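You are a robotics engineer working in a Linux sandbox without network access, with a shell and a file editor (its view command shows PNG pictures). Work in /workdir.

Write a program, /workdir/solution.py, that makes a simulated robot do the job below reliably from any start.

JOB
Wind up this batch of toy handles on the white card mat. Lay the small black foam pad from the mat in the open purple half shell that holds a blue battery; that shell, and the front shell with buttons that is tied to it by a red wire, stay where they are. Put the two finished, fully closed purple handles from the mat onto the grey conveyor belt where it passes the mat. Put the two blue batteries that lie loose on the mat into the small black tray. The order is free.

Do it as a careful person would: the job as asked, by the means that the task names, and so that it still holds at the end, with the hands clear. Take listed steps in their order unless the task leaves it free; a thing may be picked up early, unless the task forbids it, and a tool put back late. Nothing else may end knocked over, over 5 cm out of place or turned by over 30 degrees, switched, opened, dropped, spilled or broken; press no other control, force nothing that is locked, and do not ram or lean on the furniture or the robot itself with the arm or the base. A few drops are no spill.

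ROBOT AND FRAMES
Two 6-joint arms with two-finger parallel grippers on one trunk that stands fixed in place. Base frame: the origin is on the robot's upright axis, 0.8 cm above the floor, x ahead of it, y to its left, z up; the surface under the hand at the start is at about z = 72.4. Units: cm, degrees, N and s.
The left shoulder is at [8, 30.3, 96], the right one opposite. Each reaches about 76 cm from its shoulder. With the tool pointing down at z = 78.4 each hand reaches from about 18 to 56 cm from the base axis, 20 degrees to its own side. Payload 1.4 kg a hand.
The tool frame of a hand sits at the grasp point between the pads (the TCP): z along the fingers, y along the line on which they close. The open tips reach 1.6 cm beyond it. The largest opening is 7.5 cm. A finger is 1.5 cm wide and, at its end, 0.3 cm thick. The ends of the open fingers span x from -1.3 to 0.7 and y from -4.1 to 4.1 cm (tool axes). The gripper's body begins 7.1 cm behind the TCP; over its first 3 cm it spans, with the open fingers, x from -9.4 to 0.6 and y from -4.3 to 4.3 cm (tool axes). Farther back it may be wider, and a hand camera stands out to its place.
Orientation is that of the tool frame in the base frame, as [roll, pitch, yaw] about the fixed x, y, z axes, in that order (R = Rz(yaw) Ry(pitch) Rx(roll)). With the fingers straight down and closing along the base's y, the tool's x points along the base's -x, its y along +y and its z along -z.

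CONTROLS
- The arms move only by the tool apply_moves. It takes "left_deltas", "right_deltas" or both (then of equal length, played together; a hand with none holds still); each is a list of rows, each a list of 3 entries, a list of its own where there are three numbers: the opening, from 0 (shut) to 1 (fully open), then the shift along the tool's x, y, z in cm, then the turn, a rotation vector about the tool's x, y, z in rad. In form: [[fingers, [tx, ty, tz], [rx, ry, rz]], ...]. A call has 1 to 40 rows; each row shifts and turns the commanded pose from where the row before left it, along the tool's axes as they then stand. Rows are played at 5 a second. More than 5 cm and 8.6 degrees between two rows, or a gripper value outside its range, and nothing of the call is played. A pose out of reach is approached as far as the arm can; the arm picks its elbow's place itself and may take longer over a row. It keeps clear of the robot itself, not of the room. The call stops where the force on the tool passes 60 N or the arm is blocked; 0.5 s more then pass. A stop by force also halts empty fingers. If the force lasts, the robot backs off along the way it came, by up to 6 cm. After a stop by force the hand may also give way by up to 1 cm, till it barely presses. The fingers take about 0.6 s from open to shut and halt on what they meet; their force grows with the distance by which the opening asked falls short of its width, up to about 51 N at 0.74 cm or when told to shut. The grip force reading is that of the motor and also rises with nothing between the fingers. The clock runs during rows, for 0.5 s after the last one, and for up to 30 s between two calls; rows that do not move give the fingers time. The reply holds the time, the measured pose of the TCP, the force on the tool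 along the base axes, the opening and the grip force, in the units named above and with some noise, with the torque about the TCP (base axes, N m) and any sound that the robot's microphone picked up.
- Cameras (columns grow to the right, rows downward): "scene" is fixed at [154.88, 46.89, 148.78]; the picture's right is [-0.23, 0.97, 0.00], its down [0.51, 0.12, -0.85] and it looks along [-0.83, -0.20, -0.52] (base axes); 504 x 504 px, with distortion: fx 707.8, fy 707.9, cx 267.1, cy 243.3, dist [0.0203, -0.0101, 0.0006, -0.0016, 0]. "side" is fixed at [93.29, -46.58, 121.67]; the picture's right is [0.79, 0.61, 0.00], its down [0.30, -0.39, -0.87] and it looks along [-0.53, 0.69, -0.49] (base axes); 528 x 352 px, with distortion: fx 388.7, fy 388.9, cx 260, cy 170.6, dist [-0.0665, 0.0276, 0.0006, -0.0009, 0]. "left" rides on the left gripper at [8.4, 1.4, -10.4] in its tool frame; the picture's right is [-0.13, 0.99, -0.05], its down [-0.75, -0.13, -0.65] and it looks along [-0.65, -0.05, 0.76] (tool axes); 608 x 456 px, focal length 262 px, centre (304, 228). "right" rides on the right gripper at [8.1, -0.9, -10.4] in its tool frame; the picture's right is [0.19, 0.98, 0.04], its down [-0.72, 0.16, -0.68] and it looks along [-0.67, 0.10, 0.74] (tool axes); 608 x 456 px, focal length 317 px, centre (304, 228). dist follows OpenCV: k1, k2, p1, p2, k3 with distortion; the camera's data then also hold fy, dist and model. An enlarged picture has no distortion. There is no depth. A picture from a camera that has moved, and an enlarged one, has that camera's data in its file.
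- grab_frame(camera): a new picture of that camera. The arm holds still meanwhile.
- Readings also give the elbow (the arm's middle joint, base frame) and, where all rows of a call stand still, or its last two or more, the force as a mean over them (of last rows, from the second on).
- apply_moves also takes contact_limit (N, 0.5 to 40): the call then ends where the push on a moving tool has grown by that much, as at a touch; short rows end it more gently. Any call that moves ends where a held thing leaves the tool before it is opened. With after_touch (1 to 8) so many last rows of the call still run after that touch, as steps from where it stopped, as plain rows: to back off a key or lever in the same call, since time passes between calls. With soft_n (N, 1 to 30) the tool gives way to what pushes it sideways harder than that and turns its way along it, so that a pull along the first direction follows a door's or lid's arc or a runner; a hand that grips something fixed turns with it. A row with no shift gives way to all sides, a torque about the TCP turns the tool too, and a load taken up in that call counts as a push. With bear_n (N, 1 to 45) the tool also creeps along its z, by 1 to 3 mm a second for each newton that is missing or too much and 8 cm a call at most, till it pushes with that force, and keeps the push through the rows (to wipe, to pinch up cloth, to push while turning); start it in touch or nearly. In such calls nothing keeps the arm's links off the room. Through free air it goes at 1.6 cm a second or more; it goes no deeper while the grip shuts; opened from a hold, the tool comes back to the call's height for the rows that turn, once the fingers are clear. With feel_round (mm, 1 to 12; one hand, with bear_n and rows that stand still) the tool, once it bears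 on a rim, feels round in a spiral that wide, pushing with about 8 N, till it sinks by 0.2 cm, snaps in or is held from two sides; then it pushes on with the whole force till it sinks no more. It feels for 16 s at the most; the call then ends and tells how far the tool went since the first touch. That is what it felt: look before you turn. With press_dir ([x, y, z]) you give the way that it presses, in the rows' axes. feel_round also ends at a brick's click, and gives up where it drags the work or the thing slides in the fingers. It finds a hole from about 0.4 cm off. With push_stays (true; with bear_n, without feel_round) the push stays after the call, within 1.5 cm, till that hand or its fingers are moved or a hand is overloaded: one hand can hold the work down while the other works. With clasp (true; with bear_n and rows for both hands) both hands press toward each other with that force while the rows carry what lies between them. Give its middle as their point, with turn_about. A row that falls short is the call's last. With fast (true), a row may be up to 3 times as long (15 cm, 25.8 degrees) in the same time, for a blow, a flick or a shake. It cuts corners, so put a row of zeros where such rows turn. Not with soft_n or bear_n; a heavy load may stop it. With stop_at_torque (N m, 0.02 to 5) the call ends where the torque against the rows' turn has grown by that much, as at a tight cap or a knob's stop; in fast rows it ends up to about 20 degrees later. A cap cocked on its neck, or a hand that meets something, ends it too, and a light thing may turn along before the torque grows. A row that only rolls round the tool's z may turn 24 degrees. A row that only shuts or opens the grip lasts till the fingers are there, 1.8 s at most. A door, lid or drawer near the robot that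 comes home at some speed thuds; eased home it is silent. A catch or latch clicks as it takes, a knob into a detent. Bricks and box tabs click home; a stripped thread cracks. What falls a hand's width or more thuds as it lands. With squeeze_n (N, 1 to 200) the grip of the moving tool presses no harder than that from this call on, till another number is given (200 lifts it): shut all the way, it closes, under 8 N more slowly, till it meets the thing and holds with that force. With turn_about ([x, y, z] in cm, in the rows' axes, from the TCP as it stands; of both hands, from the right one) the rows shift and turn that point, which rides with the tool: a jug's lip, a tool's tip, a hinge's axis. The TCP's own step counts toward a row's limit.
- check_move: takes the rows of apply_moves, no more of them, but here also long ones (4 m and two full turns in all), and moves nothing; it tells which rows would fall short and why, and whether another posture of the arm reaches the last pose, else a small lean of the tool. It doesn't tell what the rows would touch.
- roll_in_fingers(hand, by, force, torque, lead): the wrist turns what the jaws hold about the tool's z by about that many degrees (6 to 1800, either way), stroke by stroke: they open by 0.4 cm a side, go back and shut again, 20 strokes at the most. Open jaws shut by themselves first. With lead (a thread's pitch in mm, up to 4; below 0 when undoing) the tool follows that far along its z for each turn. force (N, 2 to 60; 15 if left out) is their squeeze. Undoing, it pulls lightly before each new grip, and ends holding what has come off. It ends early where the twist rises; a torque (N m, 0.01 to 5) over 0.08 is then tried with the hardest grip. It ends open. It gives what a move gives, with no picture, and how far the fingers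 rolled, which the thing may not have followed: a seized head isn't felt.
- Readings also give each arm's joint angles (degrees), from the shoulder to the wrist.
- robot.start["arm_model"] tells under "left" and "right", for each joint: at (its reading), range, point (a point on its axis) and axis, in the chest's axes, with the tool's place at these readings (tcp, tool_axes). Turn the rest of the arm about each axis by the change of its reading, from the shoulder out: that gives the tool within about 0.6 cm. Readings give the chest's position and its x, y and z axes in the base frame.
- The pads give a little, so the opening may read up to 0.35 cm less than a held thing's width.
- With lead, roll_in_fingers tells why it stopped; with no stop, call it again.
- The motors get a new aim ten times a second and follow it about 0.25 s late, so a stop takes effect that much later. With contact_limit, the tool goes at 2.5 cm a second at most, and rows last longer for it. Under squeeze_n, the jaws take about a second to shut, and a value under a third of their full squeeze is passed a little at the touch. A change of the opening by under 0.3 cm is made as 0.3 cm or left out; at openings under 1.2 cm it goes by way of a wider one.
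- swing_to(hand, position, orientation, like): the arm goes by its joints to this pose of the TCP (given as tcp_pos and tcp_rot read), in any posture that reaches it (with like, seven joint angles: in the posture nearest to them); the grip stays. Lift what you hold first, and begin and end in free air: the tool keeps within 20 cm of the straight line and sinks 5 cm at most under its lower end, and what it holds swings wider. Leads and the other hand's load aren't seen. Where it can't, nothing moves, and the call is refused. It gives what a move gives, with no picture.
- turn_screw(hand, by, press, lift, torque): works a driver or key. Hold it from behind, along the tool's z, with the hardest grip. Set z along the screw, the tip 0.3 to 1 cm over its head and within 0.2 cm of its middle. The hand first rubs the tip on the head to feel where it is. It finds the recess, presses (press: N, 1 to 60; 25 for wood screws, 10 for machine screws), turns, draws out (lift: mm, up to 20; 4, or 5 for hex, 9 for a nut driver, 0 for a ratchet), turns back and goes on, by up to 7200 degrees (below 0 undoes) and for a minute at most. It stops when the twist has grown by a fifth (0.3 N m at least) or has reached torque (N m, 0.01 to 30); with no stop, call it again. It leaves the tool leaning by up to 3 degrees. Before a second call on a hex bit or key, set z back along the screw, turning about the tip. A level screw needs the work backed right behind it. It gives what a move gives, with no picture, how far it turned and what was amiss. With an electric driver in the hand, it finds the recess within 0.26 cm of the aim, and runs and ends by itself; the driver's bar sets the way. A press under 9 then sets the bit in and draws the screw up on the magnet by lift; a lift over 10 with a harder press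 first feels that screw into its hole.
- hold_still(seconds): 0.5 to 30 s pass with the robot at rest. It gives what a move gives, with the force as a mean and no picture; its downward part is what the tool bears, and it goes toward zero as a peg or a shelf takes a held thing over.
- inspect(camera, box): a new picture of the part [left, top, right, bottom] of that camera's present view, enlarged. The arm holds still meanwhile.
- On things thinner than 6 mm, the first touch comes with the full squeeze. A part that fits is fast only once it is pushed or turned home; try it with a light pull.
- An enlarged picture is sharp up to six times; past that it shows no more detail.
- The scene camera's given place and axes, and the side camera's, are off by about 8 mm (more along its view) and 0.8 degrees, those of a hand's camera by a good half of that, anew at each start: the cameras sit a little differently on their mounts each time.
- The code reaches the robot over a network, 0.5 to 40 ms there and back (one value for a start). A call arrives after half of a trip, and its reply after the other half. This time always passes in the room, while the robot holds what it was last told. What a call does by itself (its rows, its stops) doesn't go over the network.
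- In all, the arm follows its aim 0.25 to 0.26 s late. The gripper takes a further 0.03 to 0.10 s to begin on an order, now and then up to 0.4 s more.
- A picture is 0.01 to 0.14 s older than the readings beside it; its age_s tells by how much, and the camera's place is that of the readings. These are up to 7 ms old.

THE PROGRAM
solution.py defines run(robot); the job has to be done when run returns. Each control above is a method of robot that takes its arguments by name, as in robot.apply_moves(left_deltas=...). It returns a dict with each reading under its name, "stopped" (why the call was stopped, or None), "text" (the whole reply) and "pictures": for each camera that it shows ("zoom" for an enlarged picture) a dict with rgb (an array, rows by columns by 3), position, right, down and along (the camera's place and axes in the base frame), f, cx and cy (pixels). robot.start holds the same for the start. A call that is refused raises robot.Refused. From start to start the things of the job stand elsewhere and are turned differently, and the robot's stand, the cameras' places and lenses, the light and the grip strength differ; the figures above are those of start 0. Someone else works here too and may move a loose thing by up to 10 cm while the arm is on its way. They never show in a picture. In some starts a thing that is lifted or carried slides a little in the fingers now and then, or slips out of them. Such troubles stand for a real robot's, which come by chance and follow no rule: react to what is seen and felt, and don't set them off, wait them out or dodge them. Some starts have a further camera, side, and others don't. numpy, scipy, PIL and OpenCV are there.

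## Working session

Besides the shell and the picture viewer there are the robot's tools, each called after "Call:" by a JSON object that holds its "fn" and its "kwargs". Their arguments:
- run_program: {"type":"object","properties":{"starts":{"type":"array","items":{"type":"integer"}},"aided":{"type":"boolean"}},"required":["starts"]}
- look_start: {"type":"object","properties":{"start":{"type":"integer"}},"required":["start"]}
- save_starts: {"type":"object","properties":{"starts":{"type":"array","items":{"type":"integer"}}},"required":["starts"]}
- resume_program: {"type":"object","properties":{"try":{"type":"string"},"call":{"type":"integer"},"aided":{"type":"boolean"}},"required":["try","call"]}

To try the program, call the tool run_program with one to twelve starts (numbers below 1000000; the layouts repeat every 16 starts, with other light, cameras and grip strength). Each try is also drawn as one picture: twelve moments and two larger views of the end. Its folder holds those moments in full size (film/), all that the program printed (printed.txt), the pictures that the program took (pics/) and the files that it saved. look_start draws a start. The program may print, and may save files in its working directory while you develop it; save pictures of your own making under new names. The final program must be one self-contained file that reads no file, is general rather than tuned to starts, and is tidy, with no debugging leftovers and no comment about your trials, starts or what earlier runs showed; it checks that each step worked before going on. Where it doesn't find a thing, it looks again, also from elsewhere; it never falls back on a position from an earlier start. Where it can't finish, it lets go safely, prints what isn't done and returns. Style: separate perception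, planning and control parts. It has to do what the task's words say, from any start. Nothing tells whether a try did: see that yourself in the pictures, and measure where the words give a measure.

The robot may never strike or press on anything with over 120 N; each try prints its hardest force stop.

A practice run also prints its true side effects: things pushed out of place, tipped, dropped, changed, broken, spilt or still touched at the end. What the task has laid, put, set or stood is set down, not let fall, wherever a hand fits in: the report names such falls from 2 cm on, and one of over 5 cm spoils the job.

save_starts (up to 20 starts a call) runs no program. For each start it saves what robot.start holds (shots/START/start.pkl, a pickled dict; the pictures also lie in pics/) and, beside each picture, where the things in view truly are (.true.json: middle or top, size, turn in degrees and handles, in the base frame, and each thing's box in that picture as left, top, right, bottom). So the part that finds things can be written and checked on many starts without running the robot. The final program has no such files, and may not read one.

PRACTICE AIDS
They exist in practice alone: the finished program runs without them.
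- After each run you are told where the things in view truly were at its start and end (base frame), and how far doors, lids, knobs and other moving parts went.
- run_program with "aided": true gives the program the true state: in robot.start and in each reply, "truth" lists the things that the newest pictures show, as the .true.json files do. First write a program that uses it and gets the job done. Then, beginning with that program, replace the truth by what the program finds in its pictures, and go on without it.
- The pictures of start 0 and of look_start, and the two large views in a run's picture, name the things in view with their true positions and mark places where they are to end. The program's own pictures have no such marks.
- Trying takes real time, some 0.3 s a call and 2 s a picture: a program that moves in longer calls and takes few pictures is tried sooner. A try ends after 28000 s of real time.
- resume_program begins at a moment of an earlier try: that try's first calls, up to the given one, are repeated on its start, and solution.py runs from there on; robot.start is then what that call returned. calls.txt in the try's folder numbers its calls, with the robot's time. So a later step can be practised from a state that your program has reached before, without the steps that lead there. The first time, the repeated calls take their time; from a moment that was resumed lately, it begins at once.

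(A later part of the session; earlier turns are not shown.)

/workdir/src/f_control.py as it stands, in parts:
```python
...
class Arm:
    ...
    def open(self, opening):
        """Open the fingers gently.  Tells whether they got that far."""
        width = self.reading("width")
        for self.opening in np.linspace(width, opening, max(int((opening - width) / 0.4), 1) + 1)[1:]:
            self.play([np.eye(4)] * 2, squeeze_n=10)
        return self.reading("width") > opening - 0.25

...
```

View /workdir/runs/031_start234571/film.png

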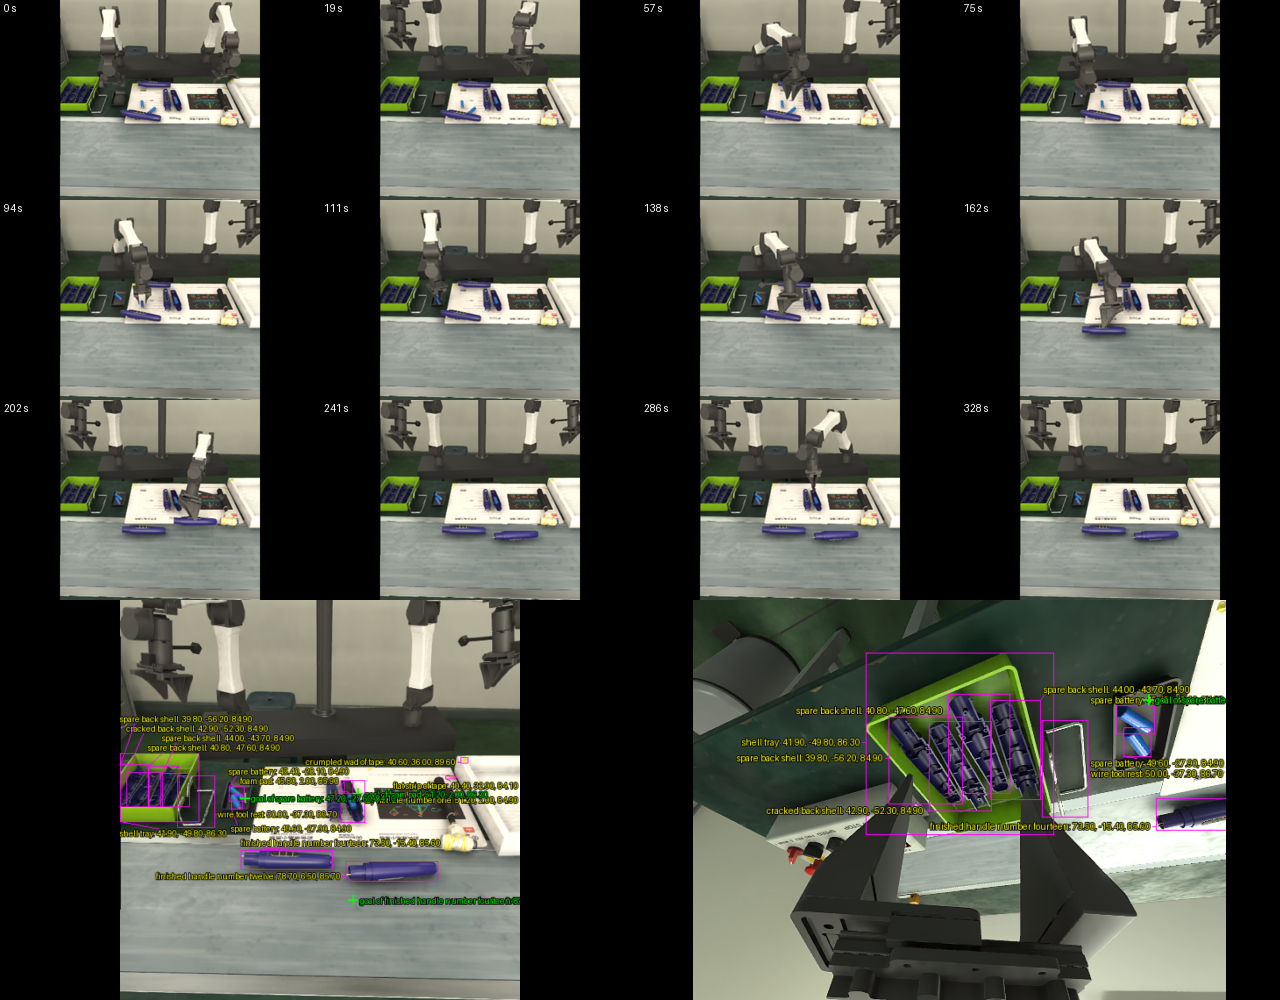

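View /workdir/runs/031_start456781/film.png

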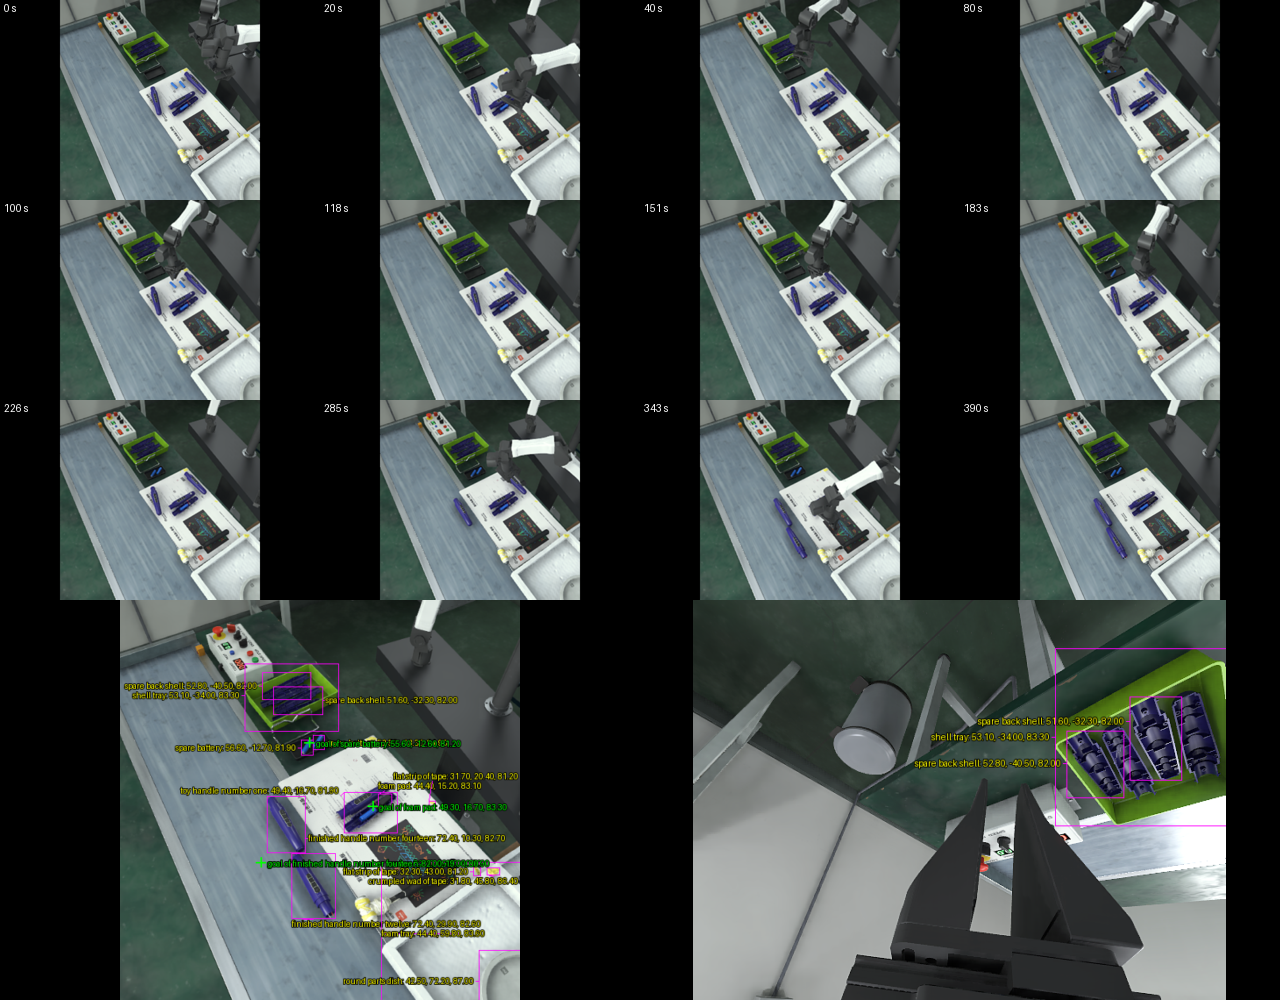

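```bash
cd /workdir && cut -c1-170 runs/031_start234571/calls.txt | sed -n 1,180p
```

```text
1 3.2 s apply_moves
2 6.3 s apply_moves
3 6.3 s inspect
4 8.8 s apply_moves
5 9.9 s apply_moves
6 9.9 s inspect
7 10.0 s inspect
8 10.0 s inspect
9 10.0 s inspect
10 10.0 s inspect
11 10.1 s inspect
12 10.1 s inspect
13 10.1 s inspect
14 10.1 s inspect
15 14.1 s apply_moves
16 14.1 s inspect
17 16.4 s apply_moves
18 16.4 s inspect
19 19.1 s apply_moves
20 19.1 s inspect
21 21.7 s apply_moves
22 21.7 s inspect
23 25.6 s apply_moves
24 30.3 s apply_moves
25 30.3 s inspect
26 33.3 s apply_moves
27 33.3 s inspect
28 36.4 s apply_moves
29 36.4 s inspect
30 57.3 s apply_moves
31 57.3 s inspect
32 59.6 s apply_moves
33 59.6 s inspect
34 61.2 s apply_moves
35 62.7 s apply_moves
36 64.2 s apply_moves
37 67.0 s apply_moves
38 68.9 s apply_moves
39 73.4 s apply_moves
40 73.4 s inspect
41 75.0 s apply_moves
42 75.0 s inspect
43 76.8 s apply_moves
44 78.3 s apply_moves
45 79.5 s apply_moves
46 81.4 s apply_moves
47 82.3 s apply_moves
48 85.4 s apply_moves
49 85.4 s inspect
50 88.8 s apply_moves
51 88.8 s inspect
52 90.6 s apply_moves
53 90.6 s inspect
54 92.4 s apply_moves
55 94.0 s apply_moves
56 95.3 s apply_moves
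57 97.8 s apply_moves
58 99.7 s apply_moves
59 102.5 s apply_moves
60 102.5 s inspect
61 104.0 s apply_moves
62 104.0 s inspect
63 105.4 s apply_moves
64 106.9 s apply_moves
65 108.5 s apply_moves
66 109.6 s apply_moves
67 111.5 s apply_moves
68 112.4 s apply_moves
69 115.7 s apply_moves
70 115.7 s inspect
71 129.2 s apply_moves
72 129.2 s inspect
73 131.1 s apply_moves
74 131.1 s inspect
75 132.5 s apply_moves
76 134.3 s apply_moves
77 135.8 s apply_moves
78 137.5 s apply_moves
79 139.2 s apply_moves
80 141.3 s apply_moves
81 143.3 s apply_moves
82 144.8 s apply_moves
83 147.1 s apply_moves
84 147.1 s inspect
85 148.5 s apply_moves
86 148.5 s inspect
87 150.1 s apply_moves
88 151.6 s apply_moves
89 153.3 s apply_moves
90 154.2 s apply_moves
91 155.1 s apply_moves
92 156.2 s apply_moves
93 157.2 s apply_moves
94 159.9 s apply_moves
95 160.8 s apply_moves
96 161.9 s apply_moves
97 166.2 s apply_moves
98 166.3 s inspect
99 176.8 s apply_moves
100 182.3 s apply_moves
101 182.4 s inspect
102 184.0 s apply_moves
103 184.0 s inspect
104 185.4 s apply_moves
105 187.2 s apply_moves
106 188.7 s apply_moves
107 190.2 s apply_moves
108 191.9 s apply_moves
109 194.1 s apply_moves
110 196.4 s apply_moves
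111 202.3 s apply_moves
112 202.3 s inspect
113 204.1 s apply_moves
114 205.8 s apply_moves
115 205.8 s inspect
116 208.4 s apply_moves
117 209.9 s apply_moves
118 211.7 s apply_moves
119 213.3 s apply_moves
120 214.2 s apply_moves
121 215.3 s apply_moves
122 216.2 s apply_moves
123 217.4 s apply_moves
124 220.1 s apply_moves
125 221.0 s apply_moves
126 222.1 s apply_moves
127 227.2 s apply_moves
128 227.3 s inspect
129 231.3 s apply_moves
130 231.3 s inspect
131 234.2 s apply_moves
132 234.2 s inspect
133 236.8 s apply_moves
134 236.8 s inspect
135 241.0 s apply_moves
136 245.3 s apply_moves
137 245.4 s inspect
138 248.4 s apply_moves
139 248.4 s inspect
140 251.6 s apply_moves
141 251.6 s inspect
142 254.8 s apply_moves
143 254.8 s inspect
144 254.8 s inspect
145 254.9 s inspect
146 254.9 s inspect
147 254.9 s inspect
148 254.9 s inspect
149 254.9 s inspect
150 255.0 s inspect
151 255.0 s inspect
152 266.7 s apply_moves
153 266.7 s inspect
154 266.8 s inspect
155 268.8 s apply_moves
156 268.8 s inspect
157 268.9 s inspect
158 270.5 s apply_moves
159 271.8 s apply_moves
160 273.1 s apply_moves
161 274.7 s apply_moves
162 276.4 s apply_moves
163 279.9 s apply_moves
164 282.0 s apply_moves
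165 285.6 s apply_moves
166 285.6 s inspect
167 287.0 s apply_moves
168 287.0 s inspect
169 288.4 s apply_moves
170 289.9 s apply_moves
171 291.6 s apply_moves
172 292.8 s apply_moves
173 293.7 s apply_moves
174 295.5 s apply_moves
175 296.6 s apply_moves
176 297.7 s apply_moves
177 300.9 s apply_moves
178 300.9 s inspect
179 301.0 s inspect
180 303.3 s apply_moves
```

```bash
cd /workdir && sed -n 1650,1976p solution.py
```

```text
MOST_ROUNDS = 16
MOST_FRUITLESS_ROUNDS = 3
MOST_FAILURES = 5       # with one thing at one place


def folded(side, share):
    """The joints of an arm that is drawn in, and swung out by a share of its angle of rest."""
    return np.array([share * REST_AZIMUTH[side], -5 * DEG, 90 * DEG, 80 * DEG, 0, 0])


class Job:
    """Ties perception, planning and control together."""

    def __init__(self, robot):
        self.robot = robot
        self.arms = {side: Arm(robot, side) for side in ("left", "right")}
        self.planner = Planner({side: arm.eye for side, arm in self.arms.items()})
        self.shoulder_z = self.arms["left"].kinematics.base[2]
        self.bench = self.layout = self.active = None
        self.sides = []         # of the arms that are calibrated
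        self.failures = []      # things as they lay when moving them went wrong

    # ---------------------------------------------------------------- getting about

    def travel(self, arm, pose):
        """Take an empty hand to a pose, with the other arm out of the way."""
        if self.active not in (None, arm):
            self.rest()
        self.active = arm
        floor = self.bench.z + TRAVEL_HEIGHT if self.sides else self.shoulder_z + 1
        arm.go(self.planner.travel(arm.side, arm.pose, pose, floor), 3.0, 1.5)

    def fold(self, arm, share):
        self.travel(arm, arm.kinematics.forward(folded(arm.side, share)))

    def fold_both(self, share):
        for arm in self.arms.values():
            self.fold(arm, share)
            self.active = None

    def rest(self):
        if self.active is not None:
            self.fold(self.active, 1.0)
            self.active = None

    # ---------------------------------------------------------------- looking

    def overview(self):
        height, width = self.robot.start["pictures"]["scene"]["rgb"].shape[:2]
        return enlarged(self.robot, "scene", [0, 0, width, height])

    def scene_views(self, camera, mat):
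        """The scene camera's whole view and a sharper one of the mat, with the arms aside."""
        zone = Box(mat.at(-0.15 * mat.length, -0.1 * mat.width), mat.yaw,
                   1.35 * mat.length, 1.3 * mat.width)
        pixels = camera.project(Raster(zone, 0.5).points().reshape(-1, 3))

        def hidden(side, share):
            mask = arm_mask(camera, self.arms[side].kinematics, folded(side, share))
            return sample(mask, pixels).mean()

        gain, side, share = max((hidden(side, 1.0) - hidden(side, share), side, share)
                                for side, share in product(self.arms, (-1.3, -0.6, 0.0)))
        self.rest()
        if gain > 0.03:
            self.fold(self.arms[side], share)
        tiles = [enlarged(self.robot, "scene", box) for box in tiling(pixels, camera.size)]
        views = [self.overview(), stitched(tiles)]
        for view, arm in product(views, self.arms.values()):
            view.pose = camera.pose
            view.usable *= ~arm_mask(view, arm.kinematics, arm.joints)
        return views

    def sight(self, arm):
        """A picture from the hand, which also tells where the hand truly is."""
        sighting = Sighting(arm.eye, arm.picture(), arm.reading("width"))
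        if arm.side in self.sides:
            self.bench.locate(sighting)
            expected = arm.kinematics.forward(sighting.joints + arm.eye.offsets)
            arm.slack = difference(expected, sighting.tool)
        return sighting

    def close_up(self, arm, sighting, thing):
        """An enlarged picture of a thing, from where a sighting has just been made."""
        size, middle = arm.picture_size // 2, sighting.view.project(thing.centre)
        corner = np.clip(middle - size / 2, 0, arm.picture_size - size).astype(int)
        view = replace(arm.picture([*corner, *corner + size]), pose=sighting.view.pose)
        view.usable *= ~gripper_mask(view, arm.eye.mount, sighting.opening)
        return view

    def nearest_arm(self, place):
        return min((self.arms[side] for side in self.sides or self.arms),
                   key=lambda arm: np.linalg.norm(arm.kinematics.base - place))

    def look_at(self, arm, place, height, roll):
        pose = self.planner.look(arm.side, place, height, roll)
        if pose is None:
            return []
        self.travel(arm, pose)
        return [self.sight(arm)]

    def look_round(self, variant):
        """Hand pictures of the whole mat; each variant takes them from other places."""
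        mat = self.bench.mat
        rounds = [(self.nearest_arm(mat.at(0.2 * mat.length)), LEFT_LOOKS),
                  (self.nearest_arm(mat.at(-0.7 * mat.length)), RIGHT_LOOKS)]
        shift, twist = 0.15 * mat.width * np.sin(2.0 * variant), 25 * np.sin(2.7 * variant)
        sightings = []
        for arm, looks in rounds:
            for share, roll in looks:
                place = mat.at(share * mat.length, shift)
                sightings += self.look_at(arm, place, 15, (roll + twist) * DEG)
        return sightings

    def find_bench(self):
        """Find the mat with the scene camera, and its height with a first look from a hand."""
        for share in (1.0, -0.6, 0.2):
            self.fold_both(share)
            camera = self.overview()
            found = find_mat(camera, self.shoulder_z - 17)
            if found is not None:
                break
        else:
            raise Setback("the mat wasn't found")
        self.fold_both(1.0)
        self.bench = Bench(*self.scene_views(camera, found[0]), *found)
        mat = self.bench.mat
        for along, across, roll in ((0.1, 0.1, 0), (0.2, -0.2, 40), (-0.15, 0.3, -40), (0.4, 0.2, 60)):
            place = mat.at(along * mat.length, across * mat.width)
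            for sighting in self.look_at(self.nearest_arm(place), place, 21, roll * DEG):
                if self.bench.locate(sighting, rough=True) and len(sighting.rays) >= 20:
                    return self.bench.adjust([sighting])
        raise Setback("the height of the mat wasn't found")

    def calibrating_views(self, variant):
        """A first round of views, which also calibrates the arms that reach the mat."""
        self.find_bench()
        sightings = self.look_round(variant)
        self.bench.calibrate(sightings)
        sightings = [sighting for sighting in sightings if len(sighting.rays)]
        self.sides = [side for side, arm in self.arms.items()
                      if any(sighting.eye is arm.eye for sighting in sightings)]
        if not self.sides:
            raise Setback("the hands' cameras didn't recognise the mat")
        return [self.bench.overview, self.bench.closeup] + [sighting.view for sighting in sightings]

    def survey(self, variant):
        """Find out anew what lies where."""
        if self.sides:
            views = [sighting.view for sighting in self.look_round(variant)]
            views += self.scene_views(self.bench.overview, self.bench.mat)
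        else:
            views = self.calibrating_views(variant)
        self.layout = Finder(self.bench, views).layout()

    def track(self, arm, thing, others, neighbours=()):
        """Where a new picture from the hand shows a thing, if that is about where it was,
        and if none of the neighbours has been moved."""
        sighting = self.sight(arm)
        views = [self.close_up(arm, sighting, thing) if thing.kind is PAD else sighting.view]
        found = Finder(self.bench, views).tracked(thing, others)
        if found is None:
            raise Setback(f"the {thing.kind.name} isn't where it was expected")
        for neighbour in neighbours:
            around = [found] + [other for other in others if other is not neighbour]
            if Finder(self.bench, [sighting.view]).gone(neighbour, around):
                raise Setback(f"the {neighbour.kind.name} has been moved")
        return found

    # ---------------------------------------------------------------- moving things

    @staticmethod
    def holds(arm, transfer):
        if transfer.take.thing.kind is PAD:
            return arm.reading("width") > arm.opening + 0.22 or arm.reading("gripper_force") > 0.7
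        return 0.5 < arm.reading("width") / transfer.span.waist < 1.35

    def take(self, arm, transfer):
        stop, others = transfer.take, self.layout.things
        rule, above = HANDLING[stop.thing.kind], 0.6 * stop.thing.height + 1.2
        large = [other for other in others if other.kind in (HANDLE, OPEN_SHELL, FRONT_SHELL, TRAY)]
        arm.opening = transfer.span.opening
        self.travel(arm, stop.tool(HOVER_HEIGHT))
        stop.thing = self.track(arm, stop.thing, others, [] if self.failed(stop.thing) else large)
        arm.go([stop.tool(above)], 0.8)
        stop.thing = self.track(arm, stop.thing, others)
        arm.settle(stop.tool(above), 0.2)
        if arm.lower(stop.tool()) > 0.45 * stop.thing.height:
            arm.move([stop.tool(HOVER_HEIGHT)], 1.0)
            raise Setback(f"the fingers met something on the way to the {stop.thing.kind.name}")
        arm.shut(rule.shut, rule.squeeze)
        if not self.holds(arm, transfer):
            arm.open(transfer.span.opening)
            arm.move([stop.tool(HOVER_HEIGHT)], 1.0)
            raise Setback(f"the fingers missed the {stop.thing.kind.name}")

    def bring(self, arm, transfer):
        """Carry the thing along its path, and aim it by a fresh look at its goal."""
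        stop = transfer.leave
        arm.go(transfer.path[:1], 0.8, 0.6)
        arm.go(transfer.path[1:], 1.6)
        holder = holder_for(self.layout, stop.thing.kind)
        if holder is None:
            self.sight(arm)
        else:
            held = stop.thing.put(arm.pose @ np.linalg.inv(stop.grip))
            found = self.track(arm, holder, self.layout.without(holder).things + [held])
            stop.thing = stop.thing.put(found.pose @ np.linalg.inv(holder.pose) @ stop.thing.pose)
            self.layout.things[self.layout.things.index(holder)] = found
        above = shifted(stop.tool(), 2.0 * UP)
        arm.go([above], 0.8)
        self.sight(arm)
        arm.settle(above, 0.4 if holder is None else 0.15)
        if not self.holds(arm, transfer):
            raise Setback(f"the {stop.thing.kind.name} slipped out")

    def bring_back(self, arm, transfer):
        """Set the thing down where it came from, or else as near to there as the arm gets."""
        nearest = np.linalg.norm((transfer.path - arm.pose)[:, :3, 3], axis=1).argmin()
        with suppress(Setback):
            arm.go(transfer.path[nearest::-1], 1.2)
        stop = transfer.take
        below = shifted(stop.thing.pose, (arm.pose - stop.tool())[:3, 3] * [1, 1, 0])
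        self.set_down(arm, replace(stop, thing=stop.thing.put(below)), transfer.span)

    @staticmethod
    def set_down(arm, stop, span):
        """Lower the thing, let go and draw back.  Fingers that can't open further after a short
        rise have jammed in the holder and taken it along: they put it down and leave it with a
        narrower opening."""
        opening = span.release(stop.thing.kind)
        for rise in (0.7, 1.1, 1.6):
            with suppress(Setback):
                arm.lower(stop.tool())
            arm.open(opening)
            arm.move([shifted(stop.tool(0.3), rise * UP)], 0.4)
            if arm.open(span.release(stop.thing.kind, 1)):
                break
            opening = arm.reading("width") - 0.35
        else:
            arm.open(opening)
        arm.move([stop.tool(HOVER_HEIGHT)], 0.4)

    def transfer(self, transfer):
        """Move one thing to its goal and see that it lies there."""
        arm, thing = self.arms[transfer.side], transfer.take.thing
        self.layout = self.layout.without(thing)
        self.take(arm, transfer)
        try:
            self.bring(arm, transfer)
        except Exception:
            if self.holds(arm, transfer):
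                self.bring_back(arm, transfer)
            raise
        self.set_down(arm, transfer.leave, transfer.span)
        result = self.track(arm, transfer.leave.thing, self.layout.things)
        self.layout.things.append(result)
        if not is_done(self.layout, result):
            raise Setback(f"the {thing.kind.name} didn't stay at its goal")

    # ---------------------------------------------------------------- the whole job

    def missing(self, kind):
        """How many things of a kind are not yet seen at their goal."""
        things = self.layout.all(kind) if self.layout else []
        return max(WANTED[kind] - sum(is_done(self.layout, thing) for thing in things), 0)

    def failed(self, thing):
        """How often it has gone wrong to move a thing from where it lies."""
        return sum(other.kind is thing.kind and np.linalg.norm(other.centre - thing.centre) < 1.5
                   for other in self.failures)

    def waiting(self, kind):
        """The things of a kind that can be moved now, those nearest to the belt first.
        The handles can be told from the shells only where these have been found."""
        layout = self.layout
        needed = [layout.belt, layout.one(FRONT_SHELL)] if kind is HANDLE else [holder_for(layout, kind)]
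        if not all(needed):
            return []
        loose = sorted((thing for thing in layout.all(kind) if not is_done(layout, thing)),
                       key=lambda thing: max(layout.mat.distance(thing.centre), 0))
        movable = [thing for thing in loose[:self.missing(kind)] if self.failed(thing) < MOST_FAILURES]
        return sorted(movable, key=lambda thing: layout.mat.local(thing.centre)[1])

    def move_all(self, things):
        """Move the things in turn, till one of them calls for a new look."""
        for k, thing in enumerate(things):
            follower = next((other for other in things[k + 1:] if other.kind is thing.kind), None)
            transfer = self.planner.transfer(self.layout, thing, follower, self.sides)
            if transfer is None:
                print(f"No way found to move the {thing.kind.name}.")
                self.failures += [thing, thing]
                continue
            try:
                self.transfer(transfer)
            except Setback as setback:
                print(f"Looking again: {setback}.")
                self.failures.append(thing)
                self.planner.failed_grips.append(transfer.take.tool())
                return

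    def work(self):
        """Look and move things by turns, till all is seen to be done or looking no longer helps."""
        fruitless = 0
        for variant in range(MOST_ROUNDS):
            things = []
            try:
                self.survey(variant)
                things = [thing for kind in WANTED for thing in self.waiting(kind)]
            except Setback as setback:
                print(f"Looking again: {setback}.")
            fruitless += not things
            if fruitless > MOST_FRUITLESS_ROUNDS or not any(map(self.missing, WANTED)):
                return
            self.move_all(sorted(things, key=lambda thing: self.failed(thing) // 2))


def run(robot):
    job = Job(robot)
    for step in (job.work, job.rest):
        try:
            step()
        except Exception as trouble:
            print(f"Giving up: {trouble}.")
    for kind in WANTED:
        if job.missing(kind):
            print(f"Not done: {job.missing(kind)} x {kind.name} not seen at its goal.")
```

```bash
cd /workdir && python3 - <<'E'
from PIL import Image, ImageDraw
def sheet(d, names, out):
    W,H=608,456
    S=Image.new('RGB',(W*2,H*((len(names)+1)//2)))
    for k,n in enumerate(names):
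        im=Image.open(f'{d}/pics/{n}_zoom.png').convert('RGB').resize((W,H))
        ImageDraw.Draw(im).text((5,5),n,fill=(255,255,0))
        S.paste(im,((k%2)*W,(k//2)*H))
    S.save(out)
sheet('runs/031_start234571',['124','135','138','153'],'/tmp/look_234571.png')
sheet('runs/031_start456781',['041','052','068','106'],'/tmp/look_456781.png')
E
cut -c1-120 runs/031_start456781/calls.txt | sed -n 28,62p; ls runs/031_start234571/film
```

```text
28 36.0 s inspect
29 40.0 s apply_moves
30 40.0 s inspect
31 61.2 s apply_moves
32 61.3 s inspect
33 63.5 s apply_moves
34 63.5 s inspect
35 64.9 s apply_moves
36 66.6 s apply_moves
37 68.3 s apply_moves
38 69.7 s apply_moves
39 72.4 s apply_moves
40 74.5 s apply_moves
41 79.7 s apply_moves
42 79.7 s inspect
43 86.2 s apply_moves
44 87.9 s apply_moves
45 89.5 s apply_moves
46 91.0 s apply_moves
47 92.3 s apply_moves
48 93.4 s apply_moves
49 95.5 s apply_moves
50 96.5 s apply_moves
51 99.8 s apply_moves
52 105.5 s apply_moves
53 108.4 s apply_moves
54 108.5 s inspect
55 111.3 s apply_moves
56 111.3 s inspect
57 113.9 s apply_moves
58 113.9 s inspect
59 117.6 s apply_moves
60 122.7 s apply_moves
61 122.7 s inspect
62 125.7 s apply_moves
00_0s.png
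01_19s.png
02_57s.png
03_75s.png
04_94s.png
05_111s.png
06_138s.png
07_162s.png
08_202s.png
09_241s.png
10_286s.png
11_328s.png
```

View /tmp/look_234571.png

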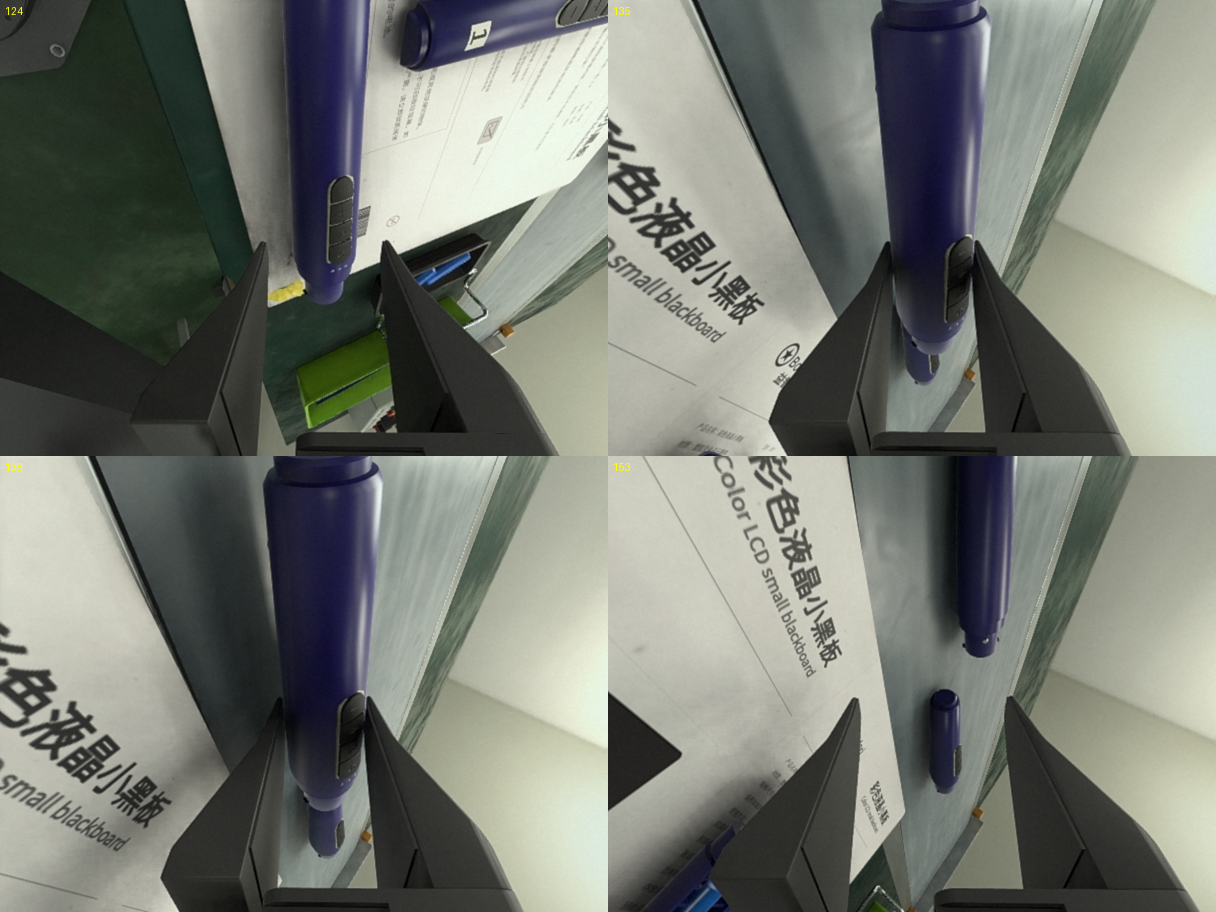

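View /tmp/look_456781.png

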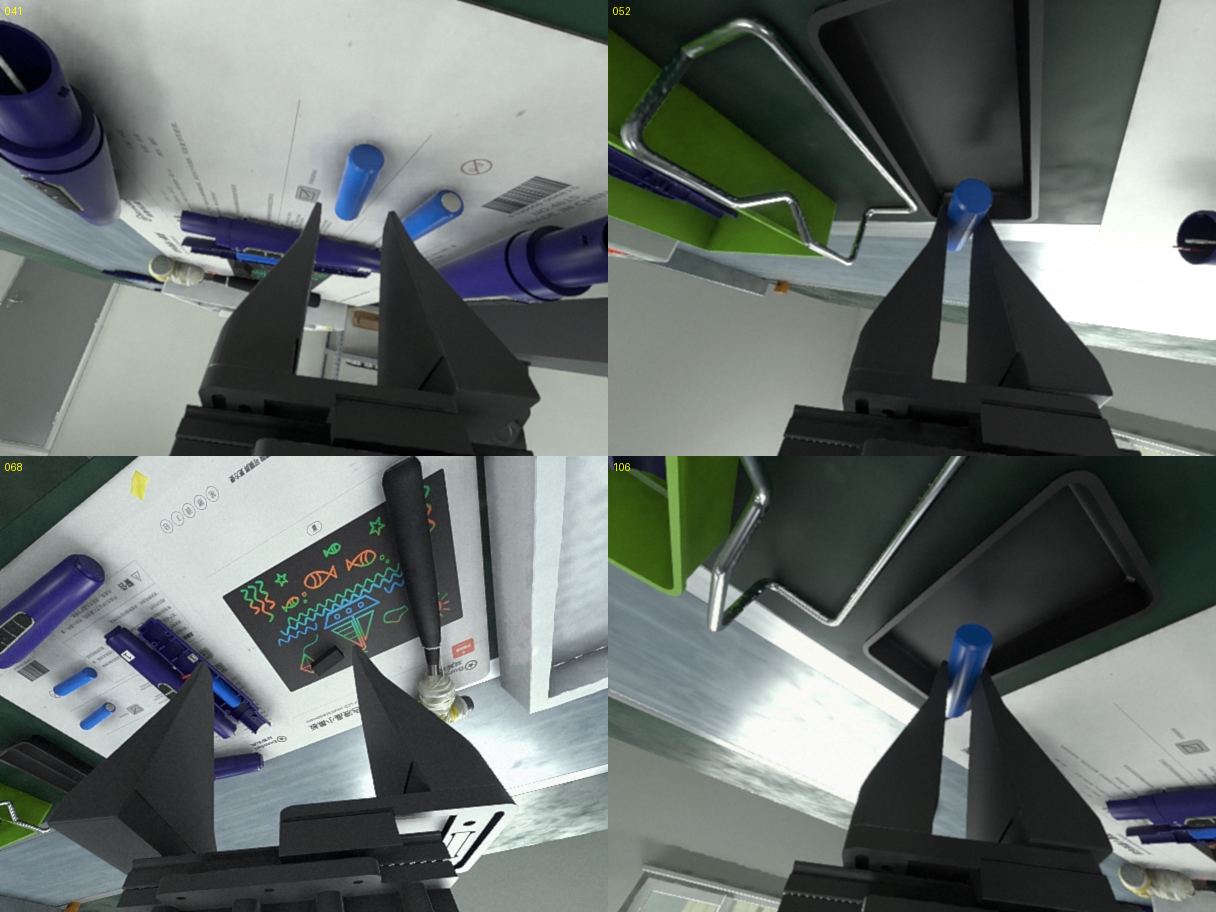

